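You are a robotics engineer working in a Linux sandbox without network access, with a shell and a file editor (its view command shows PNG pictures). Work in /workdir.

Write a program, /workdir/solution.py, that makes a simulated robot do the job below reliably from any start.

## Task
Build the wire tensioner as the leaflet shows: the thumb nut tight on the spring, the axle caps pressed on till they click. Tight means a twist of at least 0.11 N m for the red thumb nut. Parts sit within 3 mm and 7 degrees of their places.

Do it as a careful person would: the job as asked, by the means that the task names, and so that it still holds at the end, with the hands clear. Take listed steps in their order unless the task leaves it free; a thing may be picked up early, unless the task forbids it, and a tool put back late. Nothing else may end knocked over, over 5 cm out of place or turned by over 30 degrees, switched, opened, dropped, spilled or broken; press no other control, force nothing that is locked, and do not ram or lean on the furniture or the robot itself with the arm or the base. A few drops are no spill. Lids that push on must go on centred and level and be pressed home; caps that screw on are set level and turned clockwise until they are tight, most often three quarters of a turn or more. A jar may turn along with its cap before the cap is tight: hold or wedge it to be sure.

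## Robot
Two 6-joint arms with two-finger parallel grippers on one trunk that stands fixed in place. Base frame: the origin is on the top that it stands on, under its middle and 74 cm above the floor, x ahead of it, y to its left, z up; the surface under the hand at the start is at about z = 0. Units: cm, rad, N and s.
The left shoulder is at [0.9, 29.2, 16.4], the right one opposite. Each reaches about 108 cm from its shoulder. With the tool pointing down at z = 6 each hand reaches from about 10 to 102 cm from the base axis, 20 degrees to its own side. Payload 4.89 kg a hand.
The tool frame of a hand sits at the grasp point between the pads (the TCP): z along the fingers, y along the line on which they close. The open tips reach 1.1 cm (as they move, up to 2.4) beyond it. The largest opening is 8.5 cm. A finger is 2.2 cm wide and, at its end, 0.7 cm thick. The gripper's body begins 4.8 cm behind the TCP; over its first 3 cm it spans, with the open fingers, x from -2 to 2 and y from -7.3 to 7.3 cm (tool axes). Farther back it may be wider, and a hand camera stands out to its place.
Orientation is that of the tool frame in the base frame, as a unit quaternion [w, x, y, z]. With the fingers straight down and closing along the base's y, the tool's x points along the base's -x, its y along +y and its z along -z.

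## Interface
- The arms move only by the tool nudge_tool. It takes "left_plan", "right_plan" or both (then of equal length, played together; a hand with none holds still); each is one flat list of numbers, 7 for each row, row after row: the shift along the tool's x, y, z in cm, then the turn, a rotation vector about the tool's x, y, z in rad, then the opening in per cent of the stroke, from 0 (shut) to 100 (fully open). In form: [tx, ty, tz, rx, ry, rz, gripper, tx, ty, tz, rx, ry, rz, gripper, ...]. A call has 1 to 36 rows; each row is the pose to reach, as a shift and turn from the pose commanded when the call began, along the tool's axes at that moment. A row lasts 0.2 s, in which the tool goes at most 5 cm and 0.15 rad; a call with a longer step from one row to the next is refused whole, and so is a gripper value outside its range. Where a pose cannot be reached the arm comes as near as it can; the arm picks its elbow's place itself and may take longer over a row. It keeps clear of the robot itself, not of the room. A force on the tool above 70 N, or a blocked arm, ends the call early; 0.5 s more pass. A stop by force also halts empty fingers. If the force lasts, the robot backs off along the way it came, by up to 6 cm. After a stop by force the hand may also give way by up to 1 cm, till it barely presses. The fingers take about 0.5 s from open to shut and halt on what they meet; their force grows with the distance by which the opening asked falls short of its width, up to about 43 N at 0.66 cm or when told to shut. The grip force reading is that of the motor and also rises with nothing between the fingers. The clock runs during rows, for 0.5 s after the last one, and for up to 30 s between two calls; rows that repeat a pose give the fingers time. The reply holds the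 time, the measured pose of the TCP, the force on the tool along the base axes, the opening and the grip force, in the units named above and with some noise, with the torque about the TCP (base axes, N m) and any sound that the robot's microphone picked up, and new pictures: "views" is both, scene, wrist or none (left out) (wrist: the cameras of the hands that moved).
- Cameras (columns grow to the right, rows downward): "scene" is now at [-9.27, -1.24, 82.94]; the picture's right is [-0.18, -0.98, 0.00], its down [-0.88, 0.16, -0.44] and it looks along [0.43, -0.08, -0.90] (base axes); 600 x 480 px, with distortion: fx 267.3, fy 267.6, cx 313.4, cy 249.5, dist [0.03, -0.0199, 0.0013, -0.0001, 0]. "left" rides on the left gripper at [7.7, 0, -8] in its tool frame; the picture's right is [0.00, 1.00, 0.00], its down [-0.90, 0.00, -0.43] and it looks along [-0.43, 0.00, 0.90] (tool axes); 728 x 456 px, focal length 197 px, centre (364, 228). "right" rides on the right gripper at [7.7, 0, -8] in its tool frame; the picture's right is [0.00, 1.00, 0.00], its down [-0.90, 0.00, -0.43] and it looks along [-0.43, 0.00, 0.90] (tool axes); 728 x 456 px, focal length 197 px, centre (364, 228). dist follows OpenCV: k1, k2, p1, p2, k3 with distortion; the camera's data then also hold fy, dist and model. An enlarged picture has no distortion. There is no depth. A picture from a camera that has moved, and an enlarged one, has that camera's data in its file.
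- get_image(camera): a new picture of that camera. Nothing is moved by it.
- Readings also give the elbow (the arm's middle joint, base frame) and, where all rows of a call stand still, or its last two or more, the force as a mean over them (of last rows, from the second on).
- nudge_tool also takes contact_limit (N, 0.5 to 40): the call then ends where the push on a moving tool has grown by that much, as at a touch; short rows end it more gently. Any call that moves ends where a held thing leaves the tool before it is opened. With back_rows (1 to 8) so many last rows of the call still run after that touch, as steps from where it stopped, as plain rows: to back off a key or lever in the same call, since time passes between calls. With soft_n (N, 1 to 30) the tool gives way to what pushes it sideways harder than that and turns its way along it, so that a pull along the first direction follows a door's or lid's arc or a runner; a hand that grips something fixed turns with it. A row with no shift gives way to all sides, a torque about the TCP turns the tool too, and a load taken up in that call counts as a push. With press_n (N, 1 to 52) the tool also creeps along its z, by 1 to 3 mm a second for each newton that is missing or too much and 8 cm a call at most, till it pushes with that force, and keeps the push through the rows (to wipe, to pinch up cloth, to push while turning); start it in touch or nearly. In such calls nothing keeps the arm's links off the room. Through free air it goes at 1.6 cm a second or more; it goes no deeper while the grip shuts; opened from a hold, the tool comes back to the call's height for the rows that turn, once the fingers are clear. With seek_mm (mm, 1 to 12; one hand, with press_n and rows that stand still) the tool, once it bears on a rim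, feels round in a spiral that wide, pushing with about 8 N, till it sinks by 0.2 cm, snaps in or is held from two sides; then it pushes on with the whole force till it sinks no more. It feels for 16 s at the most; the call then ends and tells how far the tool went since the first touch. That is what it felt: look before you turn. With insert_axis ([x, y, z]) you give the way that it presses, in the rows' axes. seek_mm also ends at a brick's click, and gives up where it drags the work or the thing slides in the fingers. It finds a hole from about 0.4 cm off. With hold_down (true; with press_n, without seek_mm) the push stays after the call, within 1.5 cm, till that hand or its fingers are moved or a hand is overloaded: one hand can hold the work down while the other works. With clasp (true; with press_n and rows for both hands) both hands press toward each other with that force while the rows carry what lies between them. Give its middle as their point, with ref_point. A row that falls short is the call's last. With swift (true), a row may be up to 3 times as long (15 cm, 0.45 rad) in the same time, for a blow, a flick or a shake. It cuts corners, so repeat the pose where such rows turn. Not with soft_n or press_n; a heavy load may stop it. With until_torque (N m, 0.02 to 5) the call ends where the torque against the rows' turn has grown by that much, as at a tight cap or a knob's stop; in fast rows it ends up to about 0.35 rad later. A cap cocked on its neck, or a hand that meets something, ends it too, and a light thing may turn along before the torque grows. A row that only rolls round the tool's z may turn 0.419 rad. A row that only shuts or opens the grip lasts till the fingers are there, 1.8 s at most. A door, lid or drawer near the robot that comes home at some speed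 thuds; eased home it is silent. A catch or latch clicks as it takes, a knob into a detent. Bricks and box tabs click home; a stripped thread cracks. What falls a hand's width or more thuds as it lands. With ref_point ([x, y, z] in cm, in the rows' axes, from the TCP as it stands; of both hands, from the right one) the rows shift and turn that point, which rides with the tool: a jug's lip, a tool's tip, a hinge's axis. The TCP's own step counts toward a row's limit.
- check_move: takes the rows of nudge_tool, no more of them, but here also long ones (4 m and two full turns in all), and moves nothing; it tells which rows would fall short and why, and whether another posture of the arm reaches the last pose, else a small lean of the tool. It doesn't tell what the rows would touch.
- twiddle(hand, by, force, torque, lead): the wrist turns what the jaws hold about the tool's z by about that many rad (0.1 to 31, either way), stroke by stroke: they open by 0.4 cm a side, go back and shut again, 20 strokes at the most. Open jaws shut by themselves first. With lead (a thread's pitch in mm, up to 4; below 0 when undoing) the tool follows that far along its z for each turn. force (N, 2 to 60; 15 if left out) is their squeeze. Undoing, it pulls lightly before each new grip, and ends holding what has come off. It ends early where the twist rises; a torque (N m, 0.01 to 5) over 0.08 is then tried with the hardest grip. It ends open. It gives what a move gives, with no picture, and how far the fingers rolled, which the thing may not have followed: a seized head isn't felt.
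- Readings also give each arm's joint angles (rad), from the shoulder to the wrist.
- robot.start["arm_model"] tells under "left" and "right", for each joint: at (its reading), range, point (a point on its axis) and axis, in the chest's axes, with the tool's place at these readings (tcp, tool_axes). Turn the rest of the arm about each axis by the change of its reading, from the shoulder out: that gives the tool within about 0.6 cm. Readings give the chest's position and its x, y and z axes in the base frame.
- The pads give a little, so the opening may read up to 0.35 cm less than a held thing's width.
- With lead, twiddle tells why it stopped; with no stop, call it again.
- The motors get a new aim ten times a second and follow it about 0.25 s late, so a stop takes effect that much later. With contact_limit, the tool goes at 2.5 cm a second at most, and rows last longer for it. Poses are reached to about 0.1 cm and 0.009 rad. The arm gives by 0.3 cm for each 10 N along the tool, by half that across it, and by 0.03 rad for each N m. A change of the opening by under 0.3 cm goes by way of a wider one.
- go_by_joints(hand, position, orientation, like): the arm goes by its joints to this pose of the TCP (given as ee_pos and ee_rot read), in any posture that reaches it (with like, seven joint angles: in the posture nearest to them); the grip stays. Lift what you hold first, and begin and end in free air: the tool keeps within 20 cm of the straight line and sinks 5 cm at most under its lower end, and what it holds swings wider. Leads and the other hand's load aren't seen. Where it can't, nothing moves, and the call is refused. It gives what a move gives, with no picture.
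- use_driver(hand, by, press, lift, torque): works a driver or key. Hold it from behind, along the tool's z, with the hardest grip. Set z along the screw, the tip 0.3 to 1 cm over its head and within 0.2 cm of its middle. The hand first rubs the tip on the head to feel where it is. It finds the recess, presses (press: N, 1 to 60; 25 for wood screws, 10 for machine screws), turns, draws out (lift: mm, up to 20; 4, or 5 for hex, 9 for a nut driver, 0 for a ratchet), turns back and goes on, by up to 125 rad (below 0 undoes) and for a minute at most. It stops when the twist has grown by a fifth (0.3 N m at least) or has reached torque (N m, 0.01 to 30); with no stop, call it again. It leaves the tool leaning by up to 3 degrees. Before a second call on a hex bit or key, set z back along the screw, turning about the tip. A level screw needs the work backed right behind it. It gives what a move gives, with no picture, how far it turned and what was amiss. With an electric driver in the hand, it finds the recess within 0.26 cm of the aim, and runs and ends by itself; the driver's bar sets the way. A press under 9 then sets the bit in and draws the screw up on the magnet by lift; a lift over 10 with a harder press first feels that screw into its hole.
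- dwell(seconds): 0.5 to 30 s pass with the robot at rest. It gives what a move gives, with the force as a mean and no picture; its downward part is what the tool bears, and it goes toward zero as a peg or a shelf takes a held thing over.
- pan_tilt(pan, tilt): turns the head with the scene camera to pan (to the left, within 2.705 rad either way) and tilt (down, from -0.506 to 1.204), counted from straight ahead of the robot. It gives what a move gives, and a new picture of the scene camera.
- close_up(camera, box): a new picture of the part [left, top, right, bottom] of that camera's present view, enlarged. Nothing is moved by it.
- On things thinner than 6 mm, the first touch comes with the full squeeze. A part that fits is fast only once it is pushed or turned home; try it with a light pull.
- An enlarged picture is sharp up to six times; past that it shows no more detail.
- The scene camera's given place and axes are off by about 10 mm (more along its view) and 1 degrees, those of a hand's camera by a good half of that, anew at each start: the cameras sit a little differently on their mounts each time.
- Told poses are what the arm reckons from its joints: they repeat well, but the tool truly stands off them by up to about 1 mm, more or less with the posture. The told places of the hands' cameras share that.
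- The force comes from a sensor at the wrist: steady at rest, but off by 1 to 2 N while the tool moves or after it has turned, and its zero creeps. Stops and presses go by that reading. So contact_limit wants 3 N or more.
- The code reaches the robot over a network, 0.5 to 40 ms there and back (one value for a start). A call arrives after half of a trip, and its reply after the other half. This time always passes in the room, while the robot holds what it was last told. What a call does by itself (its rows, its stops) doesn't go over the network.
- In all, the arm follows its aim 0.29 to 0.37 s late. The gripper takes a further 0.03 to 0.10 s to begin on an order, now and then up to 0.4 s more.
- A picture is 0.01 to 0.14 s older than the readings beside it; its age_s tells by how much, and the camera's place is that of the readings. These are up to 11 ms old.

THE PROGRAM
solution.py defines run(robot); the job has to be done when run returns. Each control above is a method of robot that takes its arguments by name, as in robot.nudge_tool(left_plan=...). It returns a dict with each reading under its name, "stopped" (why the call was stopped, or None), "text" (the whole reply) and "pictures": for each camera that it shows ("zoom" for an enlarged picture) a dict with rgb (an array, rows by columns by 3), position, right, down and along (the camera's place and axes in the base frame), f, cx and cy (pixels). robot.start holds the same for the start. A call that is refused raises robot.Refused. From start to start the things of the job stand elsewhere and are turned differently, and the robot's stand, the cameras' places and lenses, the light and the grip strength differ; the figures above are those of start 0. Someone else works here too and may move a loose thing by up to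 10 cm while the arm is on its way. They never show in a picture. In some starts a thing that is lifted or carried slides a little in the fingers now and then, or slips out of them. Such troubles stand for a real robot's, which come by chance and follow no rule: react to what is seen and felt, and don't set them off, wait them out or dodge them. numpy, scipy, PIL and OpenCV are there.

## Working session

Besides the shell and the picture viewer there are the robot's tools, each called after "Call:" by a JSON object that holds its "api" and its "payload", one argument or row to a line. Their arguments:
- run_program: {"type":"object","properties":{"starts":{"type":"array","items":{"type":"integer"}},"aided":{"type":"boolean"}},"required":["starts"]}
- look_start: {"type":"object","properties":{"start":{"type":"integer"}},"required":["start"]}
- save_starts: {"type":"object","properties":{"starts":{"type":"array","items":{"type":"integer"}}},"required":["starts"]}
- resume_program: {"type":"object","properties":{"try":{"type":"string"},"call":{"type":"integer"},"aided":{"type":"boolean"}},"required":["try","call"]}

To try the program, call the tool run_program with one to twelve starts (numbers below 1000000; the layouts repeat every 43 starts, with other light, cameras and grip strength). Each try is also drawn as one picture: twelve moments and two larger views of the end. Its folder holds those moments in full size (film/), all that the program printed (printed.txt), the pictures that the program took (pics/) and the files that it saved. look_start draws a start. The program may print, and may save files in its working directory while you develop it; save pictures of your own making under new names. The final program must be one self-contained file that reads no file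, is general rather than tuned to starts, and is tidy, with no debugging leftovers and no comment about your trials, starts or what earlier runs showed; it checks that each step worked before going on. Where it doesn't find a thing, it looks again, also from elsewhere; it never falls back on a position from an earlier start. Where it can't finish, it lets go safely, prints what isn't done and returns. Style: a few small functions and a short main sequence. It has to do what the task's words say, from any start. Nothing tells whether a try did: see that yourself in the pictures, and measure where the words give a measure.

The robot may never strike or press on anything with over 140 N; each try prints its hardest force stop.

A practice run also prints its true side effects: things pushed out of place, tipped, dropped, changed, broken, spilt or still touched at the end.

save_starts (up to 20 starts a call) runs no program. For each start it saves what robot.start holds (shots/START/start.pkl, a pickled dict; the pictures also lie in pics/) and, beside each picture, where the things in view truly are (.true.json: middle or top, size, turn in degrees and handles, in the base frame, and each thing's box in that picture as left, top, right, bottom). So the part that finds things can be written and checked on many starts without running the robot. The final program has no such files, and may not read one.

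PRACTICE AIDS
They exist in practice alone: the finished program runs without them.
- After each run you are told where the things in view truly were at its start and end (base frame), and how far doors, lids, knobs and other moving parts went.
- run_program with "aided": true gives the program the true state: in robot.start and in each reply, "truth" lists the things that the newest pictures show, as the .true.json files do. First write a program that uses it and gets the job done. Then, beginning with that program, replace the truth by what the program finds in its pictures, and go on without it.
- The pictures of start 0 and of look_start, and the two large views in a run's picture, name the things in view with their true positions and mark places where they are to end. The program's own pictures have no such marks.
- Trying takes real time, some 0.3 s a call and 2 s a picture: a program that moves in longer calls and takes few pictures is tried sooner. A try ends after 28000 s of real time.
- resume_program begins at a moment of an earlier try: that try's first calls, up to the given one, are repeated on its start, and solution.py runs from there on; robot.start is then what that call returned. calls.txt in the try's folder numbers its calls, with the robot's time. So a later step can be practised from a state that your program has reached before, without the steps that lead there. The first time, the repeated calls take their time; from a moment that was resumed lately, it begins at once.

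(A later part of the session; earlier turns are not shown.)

```bash
cd /workdir; cat src/g_job.py
```

```text
# ---------------------------------------------------------------- the steps of the leaflet

class Step(namedtuple("Step", "kind at mouth seat")):
    """A part, the post that it goes on, and the heights of its foot at the post's mouth and on its seat."""

    @property
    def entered(self):
        """With its foot below this height the part is on the post."""
        return self.mouth - (0.42 if self.kind is NUT else 0.5)

    def pose(self, plate, foot):
        return plate @ pose([*self.at, foot + self.kind.height / 2])

    def targets(self, plate):
        """The poses in which the hand may let go of the part."""
        foot = self.entered - 0.1 if self.kind in (NUT, CAP) else self.seat + 0.2
        return self.pose(plate, foot) @ self.kind.symmetries


STEPS = [Step(GUIDE, SOCKET, SOCKET_TOP, PLATE_TOP),
         Step(FELT, STUD, STUD_TOP, SEAT_TOP),
         Step(FELT, STUD, STUD_TOP, SEAT_TOP + 0.9),
         Step(DISC, STUD, STUD_TOP, SEAT_TOP + 1.8),
         Step(SPRING, STUD, STUD_TOP, SEAT_TOP + 3.0),
         Step(NUT, STUD, STUD_TOP, SEAT_TOP + 4.8),
         Step(LARGE_PULLEY, MIDDLE_AXLE, AXLE_TOP, COLLAR_TOP),
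         Step(SMALL_PULLEY, CORNER_AXLE, AXLE_TOP, COLLAR_TOP),
         Step(CAP, MIDDLE_AXLE, AXLE_TOP, COLLAR_TOP + 1.3),
         Step(CAP, CORNER_AXLE, AXLE_TOP, COLLAR_TOP + 1.3)]
NUT_TORQUES = (0.18, 0.18, 0.18, 0.18, 0.15, 0.13)  # the later ones are for a grip that slips
NUT_LEAD, CAP_FORCE, PLAY = 1.0, 20, 0.3
ATTEMPTS = 7


# ---------------------------------------------------------------- looking round

def use(bench, arm):
    """Makes that arm the working one and parks the other."""
    if bench.arm is not arm:
        if bench.arm:
            travel(bench, polar_pose(bench.arm.side, *READY))
        for each in bench.arms:
            each.park()
        bench.arm = arm
        arm.unpark()


def find_plate(arm):
    """The plate's rough pose, from high above it."""
    arm.table = table_colour(arm.view())
    views = [arm.view([25, 0, 0], 24)]
    poses = search(PLATE, pose([24, 0, 0]), views, 17, circle(36), 0.35, keep=8)
    poses = [fit(PLATE, T, views, 0.6, (2, 2, 2, 0, 0, 0.2)) for T in poses]
    return max(poses, key=lambda T: match(PLATE, T, views, 0.08)[0])


def fit_mount(arm, views):
    """Fits the plate's pose and the camera's mount together to views from several sides."""
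    shifts, places = grid(*[np.linspace(-4, 4, 21)] * 2, np.linspace(-3, 3, 7)), []
    for view in views:
        T = pose(shifts[match(PLATE, arm.plate, [view], 0.3, shifts).argmax()]) @ arm.plate
        places.append(place_of(fit(PLATE, T, [view], 0.8, (1, 1, 1, 0, 0, 0.05))))
    equations = np.vstack([np.hstack([np.eye(3, 2), -view.told[:3, :3]]) for view in views])
    x, y, *offset = np.linalg.lstsq(equations, np.ravel(places), rcond=None)[0]

    def model(numbers):
        plate = pose([x + numbers[0], y + numbers[1], 0], (yaw_of(arm.plate) + numbers[2]) * Z)
        return plate, pose(offset + numbers[3:6], numbers[6:])

    spread = [1, 1, 0.1, 1, 1, 1, 0.02, 0.02, 0.02]
    arm.plate, arm.mount = refine(PLATE, views, model, spread, np.geomspace(1.2, 0.05, 14))


def tip_error(arm):
    """How far along the tool's x the camera shows the finger tips off their place."""
    arm.grip(2.0)
    view, errors = arm.view(apply(arm.tool, 2 * Z), 3), np.linspace(-0.3, 0.3, 31)
    edge = grid([TIP_EDGE], [-1.5, -1.4, -1.3, -1.2, 1.2, 1.3, 1.4, 1.5], [tip_reach(2.0)])
    pixels = view.project(apply(view.tool, edge + errors[:, None, None] * X))
    arm.grip(FULL_GAP)
    return errors[view.slope(pixels, Y[:2], 1.0).mean(1).argmax()]


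def calibrate(bench, rough):
    """Finds the plate's pose and the camera's mount from six sides; tells whether they fit."""
    arm, middle, views = bench.arm, place_of(rough) * [1, 1, 0] + 1.5 * Z, []
    arm.plate, arm.mount = pose(middle * [1, 1, 0], yaw_of(rough) * Z), np.eye(4)
    bench.walls, bench.corners = ([solid.moved(pose(middle * [1, 1, 0])) for solid in solids]
                                  for solids in (WALLS, FAR_CORNERS))
    for yaw, pitch, back in ((1.5, 0, 2), (0, 0.45, -2), (0, 0, 2), (0, -0.3, 3), (-1.6, 0, 2), (-3, 0, 2)):
        if travel(bench, pose(middle, arm.side * yaw * Z) @ DOWN @ about(Y, pitch) @ pose([-back, 0, -12.5])):
            views.append(arm.view(middle, 9.5))
    if len(views) < 4:
        return False
    fit_mount(arm, views)
    arm.near_error = tip_error(arm)
    return min(match(PLATE, arm.plate, [view], 0.03)[0] for view in views) > 0.3


def find_furniture(bench):
    """Finds the boards and the leaflet round the plate."""
    arm = bench.arm
    go_to_one(bench, products(pose(grid([27, 31], [-6, 0, 6], [32, 36])), DOWN), 0)
    views = [arm.view()]
    found = [find_fixture(shape, arm.plate @ pose(place), views, 12)
             for shape, place in ((BRAKE_BOARD, -21.5 * X), (PULLEY_BOARD, 21.5 * X), (LEAFLET, 25 * Y))]
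    bench.furniture = [thing for thing in found if thing.score > 0.25 or thing.shape is LEAFLET]


def track_plate(bench):
    """Finds the plate anew from where the hand is, since it may have been shifted."""
    arm, others = bench.arm, solids_of(bench.fitted + bench.arm.load)
    views = [arm.view(place_of(arm.plate) + 2 * Z, 9)]
    T = fit(PLATE, arm.plate, views, 0.4, (0.3, 0.3, 0, 0, 0, 0.03), others=others)
    lost = match(PLATE, T, views, 0.04, others=others)[0] < 0.25
    if lost:
        arm.straight(raised(arm.tool, 26))
        T = find_fixture(PLATE, arm.plate, [arm.view(place_of(arm.plate), 20)], 12).T
    if lost or norm(place_of(T - arm.plate)) > 0.3:
        bench.other_arm.plate = T
    arm.plate = T
    if lost:
        raise Trouble("the plate is not where it was")


def renew(bench, looks, half):
    """Renews what is known of the parts round places, from pairs of a place and a view of it."""
    views = [view for _, view in looks]
    bench.furniture = [thing if thing.shape is LEAFLET else
                       Thing(thing.shape, fit(thing.shape, thing.T, views, 0.3, (0.2, 0.2, 0, 0, 0, 0.02)))
                       for thing in bench.furniture]
    charts = [Chart(view, place, half, bench.fixtures, bench.fitted, bench.corners) for place, view in looks]
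    unseen = [thing for thing in bench.loose
              if not any((np.abs(thing.place - place)[:2] < np.subtract(half, 3)).all() for place, _ in looks)]
    found = find_parts(charts, bench.wanted, bench.fixtures)
    bench.loose = distinct([right_way_up(thing, views, bench.loose) for thing in found] + unseen)


def survey(bench, side, shift=0.0):
    """Looks over the left or the right half of the table."""
    looks = []
    for x, station in ((44, 40), (23, 26), (2, 15)):
        offsets = grid([0, 5, 10], side * np.array([0, -7, -14, -21]), [0, 5])
        poses = pose(offsets + [station, side * (24 + shift), 30]) @ about(Z, shift / 20) @ DOWN
        go_to_one(bench, poses, norm(offsets, axis=1))
        looks += [(place, bench.arm.view(place, 13)) for place in grid([x], side * np.array([13.5, 40.5]), [0])]
    renew(bench, looks, (13, 17))


def look_at(bench, place, heights, radius, apart_from=()):
    """A view of a place from above, with the camera well away from where it was for the other views."""
    arm = bench.arm
    leans = pose(turn=grid([0, -0.5, 0.5], [0, 0.3, -0.3, 0.6, 0.9], [0]))
    poses = products(pose(place), about(Z, circle(16)), DOWN, leans, pose(grid([-2], [0], np.negative(heights))))
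    eyes = place_of(poses @ CAMERA)
    costs = 0.1 * norm(place_of(poses) - place, axis=1)
    costs += 5 * hidden(eyes, place + Z, solids_of(bench.fixtures + bench.fitted) + MAST + BASES)
    for view in apart_from:
        costs += 0.5 * np.maximum(11 - norm((eyes - place_of(view.camera))[:, :2], axis=1), 0)
    arm.opening = FULL_GAP
    go_to_one(bench, poses, costs)
    return arm.view(place, radius)


def look_closely(bench, place):
    """Renews what is known of the parts round a place from two near views, and returns these."""
    try:
        views = [look_at(bench, place, [7, 10, 14], 7.5)]
    except NoWay:
        use(bench, bench.other_arm)
        views = [look_at(bench, place, [7, 10, 14, 20], 7.5)]
    views.append(look_at(bench, place, [7, 10, 14, 20], 7.5, views))
    renew(bench, [(place, view) for view in views], (8, 8))
    return views


def use_handy_arm(bench, place):
    """Changes arms if the place is too near to the working arm's base or too far from it."""
    mine, other = (abs(arm.range_to(place) - 55) for arm in (bench.arm, bench.other_arm))
    if mine > max(28, other):
        use(bench, bench.other_arm)


def searches(bench):
    """Looks round where the wanted part last was, at doubtful finds, and over the table from ever new places."""
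    if bench.last_seen is not None:
        yield renew(bench, [(bench.last_seen, look_at(bench, bench.last_seen, [20, 25], 16))], (17, 17))
    for shift in (-6, 6, 0, -12):
        for side in (-bench.arm.side, bench.arm.side):
            yield survey(bench, side, shift)
        for doubtful in [thing for thing in bench.loose if thing.score < SURE][:3]:
            use_handy_arm(bench, doubtful.place)
            yield look_closely(bench, doubtful.place)
        use(bench, bench.other_arm)
        find_furniture(bench)


def inspect(bench, kind):
    """A part of that kind as seen closely from two sides, and the views."""
    misled = []
    for _ in itertools.chain([None], searches(bench)):
        while guesses := [thing for thing in bench.loose if thing.shape is kind
                          and all(norm(thing.place - place) > 1.5 for place in misled)]:
            bench.last_seen = place = best_first(guesses)[0].place
            if not bench.tried:
                use_handy_arm(bench, place)
            views = look_closely(bench, place)
            for part in bench.loose:
                if part.shape is kind and norm(part.place - place) < 4 and part.score > 0.22:
                    bench.loose = [thing for thing in bench.loose
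                                   if thing.shape is not kind or thing.score >= min(part.score, SURE)]
                    return part, views
            misled.append(place)
    raise Trouble(f"no {kind.name} is to be seen")


def foot_height(bench, step):
    """The height at which a view from where the hand is clearly shows the step's part on its post, or None."""
    arm, kind = bench.arm, step.kind
    track_plate(bench)
    T, blocks = step.pose(arm.plate, step.seat), solids_of([*bench.fixtures, *bench.fitted])
    views = [arm.view(place_of(T) + Z, 4)]
    lifts = np.arange(-0.2, step.mouth - step.seat + 0.2, 0.05)
    scores = match(kind, T, views, 0.06, np.outer(lifts, Z), blocks)
    return step.seat + lifts[scores.argmax()] if scores.max() > SURE else None


# ---------------------------------------------------------------- handling the parts

def check_held(arm):
    if abs(arm.read("finger_gap") - arm.span) > 0.4:
        raise Trouble(f"the {arm.held.shape.name} is not held as it should be")


def measure_held(arm, on_ground=False):
    """Finds how the part sits between the fingers, and returns by how much that has changed.

    While it is on the ground it can be off only in the level; once lifted it slides along the fingers.
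    """
    kind, before = arm.held.shape, arm.load[0].T
    check_held(arm)
    view = arm.view(place_of(before), 3.6)
    view.told = pose(-arm.near_error * view.tool[:3, 0]) @ view.told
    frame = arm.tool @ about(Y, np.arctan2(arm.tool[2, 0], arm.tool[2, 2]) if on_ground else np.pi / 2)
    shifts, guesses = np.outer(np.linspace(-1.2, 1.2, 25), frame[:3, 0]), [before]
    for turn in (0, -0.25, 0.25):
        T = pose(place_of(before), turn * frame[:3, 1]) @ pose(-place_of(before)) @ before
        guesses.append(pose(shifts[np.argmax(match(kind, T, [view], 0.1, shifts) - 0.1 * norm(shifts, axis=1))]) @ T)
    poses = [fit(kind, T, [view], 0.3, (0.3, 0.03, 0.02, 0, 0.05, 0), frame) for T in guesses]
    scores = [match(kind, T, [view], 0.04)[0] for T in poses]
    best = np.argmax(np.multiply(scores, [1.3, 1.2, 1, 1]))
    arm.held = Thing(kind, inv(arm.tool) @ poses[best], scores[best])
    return norm(apply(poses[best], kind.corners) - apply(before, kind.corners), axis=1).max()


def close_on(arm, kind, T, width):
    """Shuts the fingers on a part at that pose."""
    arm.grip(0)
    if abs(arm.read("finger_gap") - width) > 0.4:
        arm.grip(width + SPARE_GAP)
        raise Trouble(f"the fingers did not shut on the {kind.name} as they should")
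    between = inv(arm.tool) @ T
    arm.held, arm.span = Thing(kind, pose(-between[1, 3] * Y) @ between), width


def pick_up(bench, part, views, targets):
    """Takes the part in a grasp that suits the targets."""
    arm, kind = bench.arm, part.shape
    for plan in itertools.islice(plans(bench, arm, part, targets), 10):
        arm.opening = plan.width + SPARE_GAP
        if travel(bench, pose(HOVER * Z) @ part.T @ plan.hold, then=[part.T @ plan.hold]):
            break
    else:
        raise NoWay(f"there is no way to the {kind.name}")
    blocks, view = solids_of(bench.fixtures), arm.view(part.place, 3.2)
    T = fit(kind, part.T, [*views, view], 0.15, (0.1, 0.1, 0.02, 0.01, 0.01, 0.02), others=blocks)
    if match(kind, T, [view], 0.05, others=blocks)[0] < 0.5 * match(kind, T, views, 0.05, others=blocks)[0]:
        raise Trouble(f"the {kind.name} has been moved")
    arm.straight(pose(2.5 * Z) @ T @ plan.hold)
    if arm.feel_to(T @ plan.hold) > 0.3:
        raise Trouble(f"the fingers met something beside the {kind.name}")
    if arm.reply["stopped"]:
        arm.straight(pose(0.15 * Z) @ arm.tool)
    close_on(arm, kind, T, plan.width)
    bench.loose.remove(part)
    measure_held(arm, on_ground=True)
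    arm.straight(pose(HOVER * Z) @ arm.tool, 1.0)
    check_held(arm)


def carry_over(bench, targets, above):
    """Carries the held part to so far above the best of the targets, and returns that target."""
    arm = bench.arm
    for _ in range(3):
        hold = inv(arm.held.T)
        for target in placings(bench, arm, targets, hold, arm.span, slack=0.25)[:8]:
            if travel(bench, pose(above * Z) @ target @ hold, then=[target @ hold]):
                break
        else:
            break
        if measure_held(arm) < 0.35:
            return target
    raise NoWay(f"there is no way to carry the {arm.held.shape.name}")


def let_go(arm, height):
    """Opens the fingers and lifts their tips to that height."""
    arm.grip(max(arm.read("finger_gap"), 1.0) + SPARE_GAP)
    arm.held = None
    arm.straight(raised(arm.tool, height + tip_reach(arm.opening)), 1.5)


def set_down(bench, targets):
    """Sets the held part down at one of the targets."""
    arm = bench.arm
    target = carry_over(bench, targets, 3)
    arm.feel_to(pose(-0.8 * Z) @ target @ inv(arm.held.T), 3)
    arm.straight(pose(0.1 * Z) @ arm.tool)
    bench.loose += arm.load
    bench.last_seen = place_of(target)
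    let_go(arm, target[2, 3] + 5)


def best_way(bench, part, step):
    """The best way to take the part: its name, the arm, and poses to set the part down in first, if it must be."""
    best, stages = (np.inf, None, None, None), {0: None, **stopovers(part.shape)}
    for (extra, tilt), arm in itertools.product(stages.items(), (bench.arm, bench.other_arm)):
        way = arm.name, extra
        extra += 0.6 * (arm is not bench.arm) + 0.5 * bench.tried[way] ** 2
        if extra < best[0]:
            stage = None if tilt is None else resting_poses(bench, arm, part, tilt)
            plan = next(plans(bench, arm, part, step.targets(arm.plate) if stage is None else stage), None)
            if plan and extra + plan.cost < best[0]:
                best = extra + plan.cost, way, arm, stage
    if best[1] is None:
        raise NoWay(f"there is no way to take the {part.shape.name}")
    return best[1:]


def fetch(bench, step):
    """Picks up the step's part in a grasp in which it can be put on, setting it down in between if need be."""
    for _ in range(7):
        part, views = inspect(bench, step.kind)
        way, arm, stage = best_way(bench, part, step)
        bench.tried[way] += 1 if arm is bench.arm else 0.5
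        if arm is not bench.arm:
            use(bench, arm)
        elif stage is None:
            return pick_up(bench, part, views, step.targets(arm.plate))
        else:
            pick_up(bench, part, views, stage)
            set_down(bench, stage)
    raise Trouble(f"the {step.kind.name} does not come into a fit grasp")


def foot_of(arm):
    return arm.load[0].place[2] - arm.held.shape.height / 2


def push_home(arm, step):
    """Pushes the held part down its post, a cap till it clicks, and lets go of it."""
    if step.kind is CAP:
        arm.press(CAP_FORCE)
    elif step.kind is not NUT and foot_of(arm) > step.seat + 0.2:
        arm.press(14)
    let_go(arm, step.mouth + 2.5)


def put_on(bench, step):
    """Lowers the held part on to its post, feeling for the hole if it does not slide on at once."""
    arm, kind = bench.arm, step.kind
    for _ in range(3):
        targets = step.targets(arm.plate)
        start = step.pose(arm.plate, step.mouth + 1.2)
        spin = inv(targets[0]) @ carry_over(bench, targets, start[2, 3] - targets[0, 2, 3])
        track_plate(bench)
        arm.straight(step.pose(arm.plate, step.mouth + 0.4) @ spin @ inv(arm.held.T))
        check_held(arm)
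        arm.feel_to(step.pose(arm.plate, step.seat - 0.4) @ spin @ inv(arm.held.T))
        for options in ({}, {"seek_mm": 5}):
            check_held(arm)
            if foot_of(arm) > step.entered:
                arm.press(8, **options)
        check_held(arm)
        sunk = foot_of(arm) < step.entered or "it sank" in (arm.reply["stopped"] or "")
        if sunk and norm((arm.load[0].place - place_of(step.pose(arm.plate, 0)))[:2]) < 0.9:
            return
        arm.straight(pose((step.mouth + 1.4 - foot_of(arm)) * Z) @ arm.tool)
    raise Trouble(f"the {kind.name} does not go on")


def over_post(bench, step):
    """Brings the open hand upright over the step's post; returns the height of the part there, or None."""
    arm, kind = bench.arm, step.kind
    arm.opening = gap = kind.band[0] + SPARE_GAP
    spins = about(Z, circle(16 if kind.is_round else 2))
    lowest, poses = (products(arm.plate @ pose([*step.at, tips + tip_reach(gap)]), spins, DOWN)
                     for tips in (step.seat + kind.height - 0.6, step.mouth + 3))
    swings = about(Z, np.array([-1.6, 0, 1.6] if kind is NUT else [0]))
    cramped = np.any([room(arm, lowest @ swing, gap, bench.obstacles()) < 0 for swing in swings], 0)
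    go_to_one(bench, poses, 3.0 * cramped)
    return foot_height(bench, step)


def reach_round(arm, step, foot):
    """Lowers the open fingers round the step's part where it is on its post; returns the part's pose."""
    kind = step.kind
    T = step.pose(arm.plate, foot)
    tips = max(kind.height / 2 + kind.band[1] + 0.25, kind.height - 1.0)
    place = apply(arm.plate, [*step.at, foot + tips + tip_reach(kind.band[0])])
    if arm.feel_to(pose(place, yaw_of(arm.tool @ DOWN) * Z) @ DOWN) > 0.4:
        raise Trouble(f"the fingers do not get round the {kind.name}")
    return T


def grip_on_post(bench, step):
    """Shuts the fingers on the step's part where it is on its post; tells whether it is there."""
    arm, foot = bench.arm, over_post(bench, step) or step.seat
    try:
        close_on(arm, step.kind, reach_round(arm, step, foot), step.kind.band[0])
    except Trouble:
        let_go(arm, step.mouth + 2.5)
    return arm.held is not None


def tighten(bench, step):
    """Turns the nut down the stud until it is tight; one that only spins is lifted off, to be turned over."""
    arm, foot = bench.arm, over_post(bench, step)
    for torque in NUT_TORQUES:
        if foot is None:
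            break
        reach_round(arm, step, foot)
        stopped = arm.call("twiddle", hand=arm.name, by=25, force=15, torque=torque, lead=NUT_LEAD)
        foot = foot_height(bench, step)
        if stopped and "torque" in stopped and foot and foot < step.seat + PLAY:
            return let_go(arm, step.mouth + 2.5)
    if foot and foot < step.seat + PLAY:
        close_on(arm, NUT, reach_round(arm, step, foot) @ INVERTED, NUT.band[0])
        if arm.feel_to(pose(2 * Z) @ arm.tool) > 0.5:
            let_go(arm, step.mouth + 2.5)
    raise Trouble("the thumb nut is not tight on the spring")


def make_fast(bench, step):
    """Sees to it, by touch if in doubt, that the part is down on its seat, and a cap clicked on."""
    for pushes in range(3):
        foot = foot_height(bench, step)
        seated = foot < step.seat + PLAY if foot else pushes > 0
        if seated and (step.kind is not CAP or pushes == 2 or bench.arm.clicked):
            return
        if not grip_on_post(bench, step):
            break
        push_home(bench.arm, step)
    raise Trouble(f"the {step.kind.name} does not sit in its place")


def build(bench, step):
    """Fetches the step's part, unless an earlier attempt has left it on its post, puts it on and makes it fast."""
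    if not (bench.retrying and grip_on_post(bench, step)):
        fetch(bench, step)
        put_on(bench, step)
    bench.last_seen = apply(bench.arm.plate, [*step.at, 0])
    push_home(bench.arm, step)
    (tighten if step.kind is NUT else make_fast)(bench, step)
    bench.done.append(step)
    bench.loose = [thing for thing in bench.loose if thing.shape in bench.wanted or thing.score > SURE]
    bench.tried, bench.last_seen = Counter(), None
    for arm in bench.arms:
        arm.missed, arm.clicked = [], False


def put_aside(bench):
    """Sets the held part down at a free place, or failing that where it is."""
    arm = bench.arm
    arm.span = arm.read("finger_gap")
    with suppress(Trouble):
        rise(bench, 14)
        for tilt in (0, np.pi, np.pi / 2):
            targets = resting_poses(bench, arm, arm.load[0], tilt)
            if placings(bench, arm, targets, inv(arm.held.T), arm.span):
                return set_down(bench, targets)
    if arm.held and arm.read("finger_gap") > 0.3:
        arm.feel_to(pose(-arm.tool[2, 3] * Z) @ arm.tool, 4)


def recover(bench):
    """Frees the hand and lifts it."""
    arm = bench.arm
    if arm.held and arm.read("finger_gap") > 0.3:
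        with suppress(Trouble):
            put_aside(bench)
    if arm.held:
        bench.last_seen = arm.load[0].place * [1, 1, 0]
    let_go(arm, 0)
    rise(bench, 13)


def get_bearings(bench, arm):
    """Has the arm find the plate, measure its camera by it, and survey the half of the table across from it."""
    use(bench, arm)
    for place in ([27, 0, 32], [33, 8, 34], [22, -8, 34]):
        arm.straight(raised(arm.tool, 30))
        arm.straight(pose(place) @ DOWN)
        if calibrate(bench, find_plate(arm)):
            find_furniture(bench)
            return survey(bench, -arm.side)
    raise Trouble("the plate is not to be found")


def persist(bench, job, argument):
    """Tries a job several times, freeing the hand after each setback; tells whether it got done."""
    for attempt in range(ATTEMPTS):
        bench.retrying = attempt > 0
        try:
            job(bench, argument)
            return True
        except Trouble as trouble:
            print("setback:", trouble)
        with suppress(Trouble):
            if bench.arm:
                recover(bench)
    return False


def run(robot):
    bench = Bench(robot)
    if all(persist(bench, get_bearings, arm) for arm in bench.arms):
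        all(persist(bench, build, step) for step in STEPS)
        with suppress(Trouble):
            travel(bench, polar_pose(bench.arm.side, *READY))
    left = [step.kind.name for step in STEPS[len(bench.done):]]
    print("not done: " + ", ".join(left) if left else "the wire tensioner is built")
```

Call:
{"api": "run_program", "payload": {
  "starts": [20,21,22,23,24,25,26,27,28,29,30,31],
  "aided": true
}}

```text
start 20: the program ran to its end; ended at 947 s after 414 calls; force stops 0; side effects: none; picture: runs/021_start20/film.png
truly, at the start (base frame, cm): felt pad middle [19.0, 35.2, 0.5], turned 86.0 degrees; pressure disc middle [26.9, 36.4, 0.6], turned 133.0 degrees; large wire pulley middle [7.9, -22.7, 1.1], turned -106.0 degrees; small wire pulley middle [22.6, -34.1, 1.0], turned 83.0 degrees; wire guide middle [20.0, -13.9, 2.6], turned 56.0 degrees; red thumb nut middle [11.3, 19.2, 1.5], turned -95.0 degrees; axle cap middle [30.6, -34.3, 0.8], turned 150.0 degrees; axle cap middle [26.8, -7.5, 0.8], turned 144.0 degrees; tensioner leaflet middle [43.4, -1.9, 13.3], turned -95.0 degrees; grease tin middle [56.0, -51.0, 3.0], turned -78.0 degrees; varnish tin middle [54.0, 52.0, 6.0], turned -78.0 degrees; pulley board middle [17.8, -23.5, 1.1], turned -80.0 degrees; flux tin middle [49.0, -59.0, 1.8], turned -78.0 degrees
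truly, at the end (base frame, cm): felt pad middle [18.4, 2.0, 2.6], turned 73.0 degrees; pressure disc middle [18.4, 2.1, 4.6], turned 124.0 degrees; large wire pulley middle [15.2, -3.2, 3.0], turned -103.0 degrees; small wire pulley middle [19.2, -6.6, 3.0], turned 88.0 degrees; wire guide middle [14.7, 5.6, 3.4], turned 90.0 degrees; red thumb nut middle [18.4, 2.0, 7.6], turned -130.0 degrees; axle cap middle [15.2, -3.2, 4.5], turned 150.0 degrees; axle cap middle [19.2, -6.6, 4.5], turned 144.0 degrees; tensioner leaflet middle [43.4, -1.9, 13.3], turned -95.0 degrees; tensioner plate middle [17.0, -1.0, 4.1], turned -90.0 degrees; pulley board middle [17.8, -23.5, 1.1], turned -80.0 degrees; brake board middle [18.8, 19.4, 0.8], turned -90.0 degrees
the wire tensioner is built

start 21: the program did not end by itself; ended at 71 s after 35 calls; force stops 0; side effects: none; picture: runs/021_start21/film.png
truly, at the start (base frame, cm): felt pad middle [26.8, 30.6, 1.3], turned 168.0 degrees; felt pad middle [28.7, 22.6, 1.3], turned 132.0 degrees; pressure disc middle [12.0, 3.8, 0.6], turned 23.0 degrees; brake spring middle [35.4, 10.5, 0.9], turned 8.0 degrees; large wire pulley middle [12.2, -13.1, 0.6], turned -39.0 degrees; small wire pulley middle [29.3, -5.3, 1.4], turned 162.0 degrees; wire guide middle [23.2, -8.8, 2.6], turned -19.0 degrees; axle cap middle [7.0, 7.7, 0.8], turned 36.0 degrees; axle cap middle [22.5, -26.6, 0.8], turned 71.0 degrees; tensioner leaflet middle [53.0, 9.6, 13.3], turned -95.0 degrees; varnish tin middle [64.0, 62.0, 6.0], turned -78.0 degrees; pulley board middle [27.0, -12.5, 1.1], turned -90.0 degrees; brake board middle [26.2, 32.0, 0.8], turned -100.0 degrees; tensioner plate middle [27.0, 9.0,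 4.1], turned -90.0 degrees; grease tin middle [66.0, -41.0, 3.0], turned -78.0 degrees
truly, at the end (base frame, cm): felt pad middle [26.8, 30.6, 1.3], turned 168.0 degrees; felt pad middle [28.7, 22.6, 1.3], turned 132.0 degrees; pressure disc middle [12.0, 3.8, 0.6], turned 23.0 degrees; brake spring middle [35.4, 10.5, 0.9], turned 8.0 degrees; large wire pulley middle [12.2, -13.1, 0.6], turned -39.0 degrees; small wire pulley middle [29.3, -5.3, 1.4], turned 162.0 degrees; wire guide middle [23.2, -8.8, 2.6], turned -19.0 degrees; red thumb nut middle [17.7, 38.1, 1.1], turned 4.0 degrees; axle cap middle [7.0, 7.7, 0.8], turned 36.0 degrees; axle cap middle [22.5, -26.6, 0.8], turned 71.0 degrees; tensioner plate middle [27.0, 9.0, 4.1], turned -90.0 degrees; tensioner leaflet middle [53.0, 9.6, 13.3], turned -95.0 degrees; pulley board middle [27.0, -12.5, 1.1], turned -90.0 degrees; brake board middle [26.2, 32.0, 0.8], turned -100.0 degrees

start 22: the program ran to its end; ended at 708 s after 396 calls; force stops 0; side effects: none; picture: runs/021_start22/film.png
truly, at the start (base frame, cm): felt pad middle [39.4, 28.5, 0.5], turned 58.0 degrees; felt pad middle [28.9, 21.7, 1.3], turned -54.0 degrees; pressure disc middle [11.8, 10.5, 0.6], turned -147.0 degrees; brake spring middle [7.7, 21.2, 0.9], turned -167.0 degrees; large wire pulley middle [26.9, -32.7, 0.6], turned -170.0 degrees; wire guide middle [31.7, -19.8, 1.8], turned -40.0 degrees; red thumb nut middle [14.8, 27.8, 1.5], turned -140.0 degrees; axle cap middle [31.5, 10.0, 0.8], turned -138.0 degrees; tensioner leaflet middle [46.1, 2.6, 13.3], turned -86.0 degrees; grease tin middle [61.0, -46.0, 3.0], turned -78.0 degrees; flux tin middle [54.0, -54.0, 1.8], turned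 -78.0 degrees; pulley board middle [22.0, -17.5, 1.1], turned -90.0 degrees; brake board middle [22.0, 25.5, 0.8], turned -90.0 degrees
truly, at the end (base frame, cm): felt pad middle [23.5, 7.1, 3.5], turned 22.0 degrees; felt pad middle [23.4, 7.1, 2.6], turned -101.0 degrees; pressure disc middle [23.4, 7.1, 4.6], turned -128.0 degrees; brake spring middle [7.7, 21.2, 0.9], turned -167.0 degrees; large wire pulley middle [26.9, -32.7, 0.6], turned -170.0 degrees; small wire pulley middle [10.2, -29.6, 0.6], turned 177.0 degrees; wire guide middle [19.6, 10.7, 3.4], turned -90.0 degrees; red thumb nut middle [14.8, 27.8, 1.5], turned -140.0 degrees; axle cap middle [7.1, -15.8, 0.8], turned 111.0 degrees; axle cap middle [31.5, 10.0, 0.8], turned -138.0 degrees; tensioner leaflet middle [46.1, 2.6, 13.3], turned -86.0 degrees; tensioner plate middle [22.0, 4.1, 4.1], turned -90.0 degrees; pulley board middle [22.0, -17.5, 1.1], turned -90.0 degrees
setback: the left arm finds no way
setback: the left arm finds no way
setback: the left arm finds no way
setback: the left arm finds no way
setback: the left arm finds no way
setback: the left arm finds no way
setback: the left arm finds no way
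not done: spring, thumb nut, large pulley, small pulley, axle cap, axle cap

start 23: the program ran to its end; ended at 973 s after 451 calls; force stops 0; side effects: none; picture: runs/021_start23/film.png
truly, at the start (base frame, cm): felt pad middle [42.5, 35.4, 0.5], turned -50.0 degrees; felt pad middle [45.0, 28.2, 0.5], turned -83.0 degrees; pressure disc middle [31.1, 19.0, 1.4], turned -44.0 degrees; brake spring middle [23.2, 37.6, 0.9], turned 50.0 degrees; large wire pulley middle [37.8, -29.2, 0.6], turned 2.0 degrees; small wire pulley middle [12.9, -24.4, 0.6], turned -44.0 degrees; wire guide middle [36.0, 1.4, 1.8], turned -20.0 degrees; red thumb nut middle [23.0, 31.0, 1.5], turned 5.0 degrees; axle cap middle [14.1, 4.0, 0.8], turned -9.0 degrees; axle cap middle [35.4, -7.4, 0.8], turned -33.0 degrees; varnish tin middle [64.0, 52.0, 6.0], turned -78.0 degrees; tensioner leaflet middle [51.3, -0.9, 13.3], turned -92.0 degrees; brake board middle [24.2, 22.3, 0.8], turned -86.0 degrees; pulley board middle [27.0, -22.5, 1.1], turned -90.0 degrees; tensioner plate middle [27.0, -1.0, 4.1], turned -90.0 degrees
truly, at the end (base frame, cm): felt pad middle [28.3, 2.1, 3.5], turned -123.0 degrees; felt pad middle [28.3, 2.0, 2.6], turned -122.0 degrees; pressure disc middle [28.4, 2.0, 4.6], turned -64.0 degrees; brake spring middle [28.2, 2.1, 6.1], turned 36.0 degrees; large wire pulley middle [25.2, -3.2, 3.0], turned 15.0 degrees; small wire pulley middle [29.2, -6.6, 3.0], turned 62.0 degrees; wire guide middle [24.5, 5.6, 3.4], turned -90.0 degrees; red thumb nut middle [28.3, 2.0, 7.6], turned -34.0 degrees; axle cap middle [25.1, -3.2, 4.5], turned -7.0 degrees; axle cap middle [29.2, -6.5, 4.5], turned -42.0 degrees; tensioner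 plate middle [26.9, -1.0, 4.1], turned -89.0 degrees; tensioner leaflet middle [51.3, -0.9, 13.3], turned -92.0 degrees; pulley board middle [27.0, -22.5, 1.1], turned -90.0 degrees; brake board middle [24.2, 22.3, 0.8], turned -86.0 degrees
setback: the felt pad has been moved
the wire tensioner is built

start 24: the program ran to its end; ended at 910 s after 412 calls; force stops 0; side effects: none; picture: runs/021_start24/film.png
truly, at the start (base frame, cm): felt pad middle [30.6, 10.6, 1.3], turned 8.0 degrees; pressure disc middle [26.9, 36.5, 0.6], turned 132.0 degrees; large wire pulley middle [12.3, 3.4, 0.6], turned -156.0 degrees; small wire pulley middle [25.7, -41.1, 0.6], turned 13.0 degrees; wire guide middle [33.5, -29.2, 2.6], turned 59.0 degrees; red thumb nut middle [31.5, 15.5, 1.5], turned -96.0 degrees; tensioner leaflet middle [53.1, -0.2, 13.3], turned -80.0 degrees; varnish tin middle [64.0, 52.0, 6.0], turned -78.0 degrees; pulley board middle [27.7, -21.2, 1.1], turned -89.0 degrees; tensioner plate middle [27.0, -1.0, 4.1], turned -90.0 degrees; grease tin middle [66.0, -51.0, 3.0], turned -78.0 degrees
truly, at the end (base frame, cm): felt pad middle [28.4, 2.1, 2.6], turned 146.0 degrees; felt pad middle [28.3, 2.1, 3.5], turned -6.0 degrees; pressure disc middle [28.4, 2.0, 4.6], turned 106.0 degrees; large wire pulley middle [25.2, -3.2, 3.0], turned -114.0 degrees; small wire pulley middle [29.3, -6.5, 3.0], turned -63.0 degrees; wire guide middle [24.6, 5.7, 3.4], turned 91.0 degrees; red thumb nut middle [28.4, 2.1, 7.6], turned -135.0 degrees; axle cap middle [29.2, -6.5, 4.5], turned 32.0 degrees; axle cap middle [25.2, -3.2, 4.5], turned -167.0 degrees; tensioner plate middle [27.0, -0.9, 4.1], turned -90.0 degrees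; tensioner leaflet middle [53.1, -0.2, 13.3], turned -80.0 degrees; pulley board middle [27.7, -21.2, 1.1], turned -89.0 degrees; brake board middle [27.0, 20.5, 0.8], turned -90.0 degrees
the wire tensioner is built

start 25: the program ran to its end; ended at 991 s after 489 calls; force stops 0; side effects: none; picture: runs/021_start25/film.png
truly, at the start (base frame, cm): felt pad middle [40.7, 23.8, 0.5], turned -103.0 degrees; felt pad middle [25.7, 21.8, 1.3], turned -115.0 degrees; pressure disc middle [8.6, 11.2, 0.6], turned 106.0 degrees; large wire pulley middle [13.3, 2.5, 0.6], turned 19.0 degrees; small wire pulley middle [35.7, -18.9, 1.4], turned 96.0 degrees; wire guide middle [14.1, -20.2, 1.8], turned 169.0 degrees; red thumb nut middle [12.3, -12.5, 0.7], turned 34.0 degrees; axle cap middle [20.8, -13.9, 1.6], turned 7.0 degrees; axle cap middle [29.8, -28.7, 1.6], turned -105.0 degrees; tensioner leaflet middle [52.4, -3.1, 13.3], turned -86.0 degrees; pulley board middle [28.9, -23.4, 1.1], turned -89.0 degrees; brake board middle [27.0, 20.5, 0.8], turned -90.0 degrees; tensioner plate middle [27.0, -1.0, 4.1], turned -90.0 degrees; varnish tin middle [64.0, 52.0, 6.0], turned -78.0 degrees; grease tin middle [66.0, -51.0, 3.0], turned -78.0 degrees
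truly, at the end (base frame, cm): felt pad middle [28.4, 2.0, 2.6], turned -134.0 degrees; felt pad middle [28.4, 2.1, 3.5], turned -130.0 degrees; pressure disc middle [28.3, 2.0, 4.6], turned 153.0 degrees; brake spring middle [28.5, 2.0, 6.1], turned -167.0 degrees; large wire pulley middle [25.2, -3.2, 3.0], turned -4.0 degrees; small wire pulley middle [29.2, -6.5, 3.0], turned 72.0 degrees; wire guide middle [24.5, 5.7, 3.4], turned -90.0 degrees; red thumb nut middle [28.3, 2.1, 7.6], turned 37.0 degrees; axle cap middle [25.2, -3.1, 4.5], turned 11.0 degrees; axle cap middle [29.2, -6.5, 4.5], turned -95.0 degrees; tensioner plate middle [27.0, -0.9, 4.1], turned -90.0 degrees; tensioner leaflet middle [52.4, -3.1, 13.3], turned -86.0 degrees; pulley board middle [28.9, -23.4, 1.1], turned -89.0 degrees; brake board middle [27.0, 20.5, 0.8], turned -90.0 degrees
setback: the spring has been moved
setback: the spring does not sit in its place
the wire tensioner is built

start 26: the program ran to its end; ended at 742 s after 385 calls; force stops 0; side effects: none; picture: runs/021_start26/film.png
truly, at the start (base frame, cm): felt pad middle [25.4, 30.2, 1.3], turned 150.0 degrees; felt pad middle [27.7, 15.5, 1.3], turned 82.0 degrees; pressure disc middle [16.8, 12.5, 1.4], turned 43.0 degrees; brake spring middle [18.2, 23.1, 1.7], turned -152.0 degrees; large wire pulley middle [17.0, -4.5, 0.6], turned 170.0 degrees; small wire pulley middle [10.4, -20.7, 0.6], turned -166.0 degrees; wire guide middle [27.8, -24.3, 2.6], turned 165.0 degrees; red thumb nut middle [11.2, 0.3, 0.7], turned -59.0 degrees; axle cap middle [16.6, -32.9, 0.8], turned 159.0 degrees; axle cap middle [25.0, -37.5, 0.8], turned -19.0 degrees; tensioner leaflet middle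 [52.3, -0.9, 13.3], turned -98.0 degrees; pulley board middle [28.0, -22.2, 1.1], turned -90.0 degrees; grease tin middle [66.0, -51.0, 3.0], turned -78.0 degrees; varnish tin middle [64.0, 52.0, 6.0], turned -78.0 degrees
truly, at the end (base frame, cm): felt pad middle [28.4, 2.0, 2.6], turned 131.0 degrees; felt pad middle [28.4, 1.9, 3.5], turned 75.0 degrees; pressure disc middle [28.4, 2.0, 4.6], turned 21.0 degrees; brake spring middle [28.4, 2.0, 6.1], turned -172.0 degrees; large wire pulley middle [25.2, -3.2, 3.0], turned 152.0 degrees; small wire pulley middle [29.2, -6.6, 3.0], turned -19.0 degrees; wire guide middle [24.7, 5.6, 3.4], turned -90.0 degrees; red thumb nut middle [28.4, 2.0, 7.6], turned -98.0 degrees; axle cap middle [25.2, -3.2, 4.5], turned 178.0 degrees; axle cap middle [29.2, -6.6, 4.5], turned 3.0 degrees; tensioner plate middle [27.0, -1.0, 4.1], turned -90.0 degrees; tensioner leaflet middle [52.3, -0.9, 13.3], turned -98.0 degrees; pulley board middle [28.0, -22.2, 1.1], turned -90.0 degrees; brake board middle [24.7, 21.0, 0.8], turned -90.0 degrees
the wire tensioner is built

start 27: the program ran to its end; ended at 654 s after 379 calls; force stops 0; side effects: none; picture: runs/021_start27/film.png
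truly, at the start (base frame, cm): felt pad middle [35.1, 27.4, 1.3], turned -26.0 degrees; felt pad middle [17.5, 18.0, 0.5], turned 81.0 degrees; pressure disc middle [39.5, 10.8, 0.6], turned 13.0 degrees; brake spring middle [26.6, 16.4, 1.7], turned 115.0 degrees; large wire pulley middle [13.7, 3.8, 0.6], turned -105.0 degrees; small wire pulley middle [29.0, -13.9, 1.4], turned 153.0 degrees; wire guide middle [35.4, -1.6, 1.8], turned 62.0 degrees; axle cap middle [16.8, -8.1, 0.8], turned 57.0 degrees; axle cap middle [15.4, 12.0, 0.8], turned -124.0 degrees; tensioner leaflet middle [53.2, 3.0, 13.3], turned -91.0 degrees; varnish tin middle [64.0, 57.0, 6.0], turned -78.0 degrees; pulley board middle [29.2, -17.1, 1.1], turned -85.0 degrees; tensioner plate middle [27.0, 4.0, 4.1], turned -90.0 degrees; brake board middle [29.4, 24.8, 0.8], turned -91.0 degrees
truly, at the end (base frame, cm): felt pad middle [35.1, 27.4, 1.3], turned -26.0 degrees; felt pad middle [17.5, 18.0, 0.5], turned 81.0 degrees; pressure disc middle [39.5, 10.8, 0.6], turned 13.0 degrees; brake spring middle [26.6, 16.4, 1.7], turned 115.0 degrees; large wire pulley middle [13.7, 3.8, 0.6], turned -105.0 degrees; small wire pulley middle [29.0, -13.9, 1.4], turned 153.0 degrees; wire guide middle [32.1, 20.1, 1.3], turned 69.0 degrees; red thumb nut middle [10.2, 27.8, 0.7], turned -125.0 degrees; axle cap middle [16.8, -8.1, 0.8], turned 57.0 degrees; axle cap middle [15.4, 12.0, 0.8], turned -124.0 degrees; tensioner plate middle [27.0, 4.0, 4.1], turned -90.0 degrees; tensioner leaflet middle [53.2, 3.0, 13.3], turned -91.0 degrees; pulley board middle [29.2, -17.1, 1.1], turned -85.0 degrees; brake board middle [29.4, 24.8, 0.8], turned -91.0 degrees
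setback: the wire guide does not sit in its place
setback: there is no way to the wire guide
setback: the fingers met something beside the wire guide
setback: the fingers met something beside the wire guide
setback: the fingers met something beside the wire guide
setback: the fingers met something beside the wire guide
setback: the fingers met something beside the wire guide
not done: wire guide, felt pad, felt pad, pressure disc, spring, thumb nut, large pulley, small pulley, axle cap, axle cap

start 28: the program ran to its end; ended at 143 s after 89 calls; force stops 0; side effects: none; picture: runs/021_start28/film.png
truly, at the start (base frame, cm): felt pad middle [17.6, 27.2, 1.3], turned 153.0 degrees; felt pad middle [7.1, 6.3, 0.5], turned 125.0 degrees; pressure disc middle [31.9, 27.5, 1.1], turned -177.0 degrees; brake spring middle [23.3, 33.9, 1.7], turned -48.0 degrees; large wire pulley middle [31.5, 15.8, 0.6], turned -11.0 degrees; small wire pulley middle [7.2, 13.8, 0.6], turned -168.0 degrees; wire guide middle [14.8, -0.1, 2.6], turned 107.0 degrees; red thumb nut middle [35.4, 41.6, 0.7], turned -49.0 degrees; axle cap middle [29.5, -23.0, 0.8], turned -161.0 degrees; axle cap middle [12.9, 13.4, 0.8], turned -41.0 degrees; tensioner leaflet middle [46.9, 16.6, 13.3], turned -95.0 degrees; tensioner plate middle [22.0, 14.0, 4.1], turned -90.0 degrees; pulley board middle [20.9, -9.7, 1.1], turned -88.0 degrees; brake board middle [22.0, 35.5, 0.8], turned -90.0 degrees
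truly, at the end (base frame, cm): felt pad middle [17.6, 27.2, 1.3], turned 153.0 degrees; felt pad middle [7.1, 6.3, 0.5], turned 125.0 degrees; pressure disc middle [31.9, 27.5, 1.1], turned -177.0 degrees; brake spring middle [23.3, 33.9, 1.7], turned -48.0 degrees; large wire pulley middle [31.5, 15.8, 0.6], turned -11.0 degrees; small wire pulley middle [7.2, 13.8, 0.6], turned -168.0 degrees; wire guide middle [14.8, -0.1, 2.6], turned 107.0 degrees; red thumb nut middle [35.4, 41.6, 0.7], turned -49.0 degrees; axle cap middle [29.5, -23.0, 0.8], turned -161.0 degrees; axle cap middle [12.9, 13.4, 0.8], turned -41.0 degrees
setback: the right arm did not get there: stopped in row 2 (right hand): the arm was blocked (upper arm on something outside); the commanded pose is now the measured one
setback: the right arm did not get there: stopped in row 2 (right hand): the arm was blocked (upper arm on something outside); the commanded pose is now the measured one
setback: the right arm did not get there: stopped in row 2 (right hand): the arm was blocked; the commanded pose is now the measured one
setback: the right arm did not get there: stopped in row 2 (right hand): the arm was blocked (upper arm on something outside); the commanded pose is now the measured one
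setback: the right arm did not get there: stopped in row 2 (right hand): the arm was blocked (upper arm on something outside); the commanded pose is now the measured one
setback: the right arm did not get there: stopped in row 2 (right hand): the arm was blocked; the commanded pose is now the measured one
setback: the right arm did not get there: stopped in row 2 (right hand): the arm was blocked; the commanded pose is now the measured one
setback: the right arm did not get there: stopped in row 2 (right hand): the arm was blocked (upper arm on something outside); the commanded pose is now the measured one
not done: wire guide, felt pad, felt pad, pressure disc, spring, thumb nut, large pulley, small pulley, axle cap, axle cap

start 29: the program ran to its end; ended at 980 s after 433 calls; force stops 0; side effects: none; picture: runs/021_start29/film.png
truly, at the start (base frame, cm): felt pad middle [33.1, 22.8, 1.3], turned 100.0 degrees; felt pad middle [10.7, 20.0, 0.5], turned -85.0 degrees; pressure disc middle [48.3, 30.7, 0.6], turned -109.0 degrees; large wire pulley middle [24.3, -39.8, 0.6], turned 140.0 degrees; small wire pulley middle [15.3, 1.8, 0.6], turned 68.0 degrees; wire guide middle [26.2, -23.9, 2.6], turned -151.0 degrees; red thumb nut middle [10.8, -12.6, 0.7], turned 42.0 degrees; axle cap middle [18.8, 8.6, 0.8], turned 142.0 degrees; axle cap middle [24.0, -13.6, 1.6], turned -136.0 degrees; tensioner leaflet middle [51.2, -2.8, 13.3], turned -94.0 degrees; varnish tin middle [64.0, 52.0, 6.0], turned -78.0 degrees; grease tin middle [66.0, -51.0, 3.0], turned -78.0 degrees; pulley board middle [28.6, -21.5, 1.1], turned -94.0 degrees
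truly, at the end (base frame, cm): felt pad middle [28.4, 2.0, 2.6], turned 97.0 degrees; felt pad middle [28.4, 2.0, 3.5], turned -78.0 degrees; pressure disc middle [28.5, 2.0, 4.6], turned -157.0 degrees; brake spring middle [28.4, 2.0, 6.1], turned 18.0 degrees; large wire pulley middle [25.2, -3.2, 3.0], turned 87.0 degrees; small wire pulley middle [29.2, -6.6, 3.0], turned 159.0 degrees; wire guide middle [24.6, 5.6, 3.4], turned -90.0 degrees; red thumb nut middle [28.4, 2.0, 7.6], turned -2.0 degrees; axle cap middle [25.2, -3.2, 4.4], turned 139.0 degrees; axle cap middle [29.2, -6.6, 4.5], turned -126.0 degrees; tensioner plate middle [27.0, -1.0, 4.1], turned -90.0 degrees; tensioner leaflet middle [51.2, -2.8, 13.3], turned -94.0 degrees; pulley board middle [28.6, -21.5, 1.1], turned -94.0 degrees; brake board middle [26.4, 23.3, 0.8], turned -92.0 degrees
setback: the felt pad has been moved
the wire tensioner is built

start 30: the program ran to its end; ended at 756 s after 403 calls; force stops 0; side effects: none; picture: runs/021_start30/film.png
truly, at the start (base frame, cm): felt pad middle [17.4, 15.6, 0.5], turned -8.0 degrees; felt pad middle [26.5, 35.2, 1.3], turned -84.0 degrees; pressure disc middle [11.7, 4.7, 0.6], turned 43.0 degrees; brake spring middle [37.2, 13.8, 0.9], turned -121.0 degrees; large wire pulley middle [6.3, -10.0, 0.6], turned 160.0 degrees; small wire pulley middle [33.3, -21.0, 1.4], turned 33.0 degrees; wire guide middle [17.7, 4.4, 1.8], turned 40.0 degrees; red thumb nut middle [35.4, 46.5, 0.7], turned 106.0 degrees; axle cap middle [21.6, -13.7, 1.6], turned -18.0 degrees; axle cap middle [12.1, 12.2, 0.8], turned -48.0 degrees; tensioner leaflet middle [53.5, 8.8, 13.3], turned -84.0 degrees; brake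 board middle [28.5, 30.0, 0.8], turned -96.0 degrees; pulley board middle [28.3, -13.1, 1.1], turned -85.0 degrees; tensioner plate middle [27.0, 9.0, 4.1], turned -90.0 degrees; grease tin middle [66.0, -41.0, 3.0], turned -78.0 degrees
truly, at the end (base frame, cm): felt pad middle [28.3, 12.1, 2.6], turned -13.0 degrees; felt pad middle [28.3, 12.1, 3.5], turned -83.0 degrees; pressure disc middle [28.4, 12.1, 4.6], turned 83.0 degrees; brake spring middle [28.4, 12.0, 6.1], turned -133.0 degrees; large wire pulley middle [25.1, 6.9, 3.0], turned 118.0 degrees; small wire pulley middle [29.2, 3.5, 3.0], turned 53.0 degrees; wire guide middle [24.5, 15.7, 3.4], turned 90.0 degrees; red thumb nut middle [28.3, 12.1, 7.6], turned 7.0 degrees; axle cap middle [29.2, 3.5, 4.5], turned -6.0 degrees; axle cap middle [25.2, 6.9, 4.5], turned -63.0 degrees; tensioner plate middle [27.0, 9.1, 4.1], turned -89.0 degrees; tensioner leaflet middle [53.5, 8.8, 13.3], turned -84.0 degrees; pulley board middle [28.3, -13.1, 1.1], turned -85.0 degrees; brake board middle [28.5, 30.0, 0.8], turned -96.0 degrees
the wire tensioner is built

start 31: the program ran to its end; ended at 1014 s after 450 calls; force stops 0; side effects: none; picture: runs/021_start31/film.png
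truly, at the start (base frame, cm): felt pad middle [9.5, 12.0, 0.5], turned 73.0 degrees; felt pad middle [14.4, 26.7, 0.5], turned -113.0 degrees; pressure disc middle [14.9, -16.3, 0.6], turned 96.0 degrees; brake spring middle [27.3, 3.9, 0.7], turned 0.0 degrees; large wire pulley middle [42.2, -34.3, 0.6], turned -57.0 degrees; small wire pulley middle [14.4, -30.5, 0.6], turned -37.0 degrees; wire guide middle [1.2, -17.2, 1.8], turned 18.0 degrees; red thumb nut middle [33.0, 31.7, 0.7], turned 20.0 degrees; axle cap middle [8.5, -21.9, 0.8], turned -2.0 degrees; axle cap middle [16.1, -38.3, 0.8], turned 161.0 degrees; tensioner leaflet middle [53.8, -5.8, 13.3], turned -87.0 degrees; tensioner plate middle [27.0, -6.0, 4.1], turned -90.0 degrees; pulley board middle [29.0, -26.1, 1.1], turned -94.0 degrees; flux tin middle [59.0, -64.0, 1.8], turned -78.0 degrees; brake board middle [27.0, 15.5, 0.8], turned -90.0 degrees; grease tin middle [66.0, -56.0, 3.0], turned -78.0 degrees
truly, at the end (base frame, cm): felt pad middle [28.4, -3.1, 3.5], turned 41.0 degrees; felt pad middle [28.3, -3.0, 2.6], turned -139.0 degrees; pressure disc middle [28.4, -3.0, 4.6], turned 110.0 degrees; brake spring middle [28.5, -2.9, 6.1], turned -5.0 degrees; large wire pulley middle [25.2, -8.2, 3.0], turned -98.0 degrees; small wire pulley middle [29.2, -11.6, 3.0], turned 31.0 degrees; wire guide middle [24.6, 0.6, 3.4], turned 90.0 degrees; red thumb nut middle [28.4, -3.0, 7.6], turned -21.0 degrees; axle cap middle [25.2, -8.2, 4.5], turned 31.0 degrees; axle cap middle [29.2, -11.6, 4.5], turned 176.0 degrees; tensioner plate middle [27.0, -6.0, 4.1], turned -90.0 degrees; tensioner leaflet middle [53.8, -5.8, 13.3], turned -87.0 degrees; brake board middle [27.0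, 15.5, 0.8], turned -90.0 degrees; pulley board middle [29.0, -26.1, 1.1], turned -94.0 degrees
the wire tensioner is built
```

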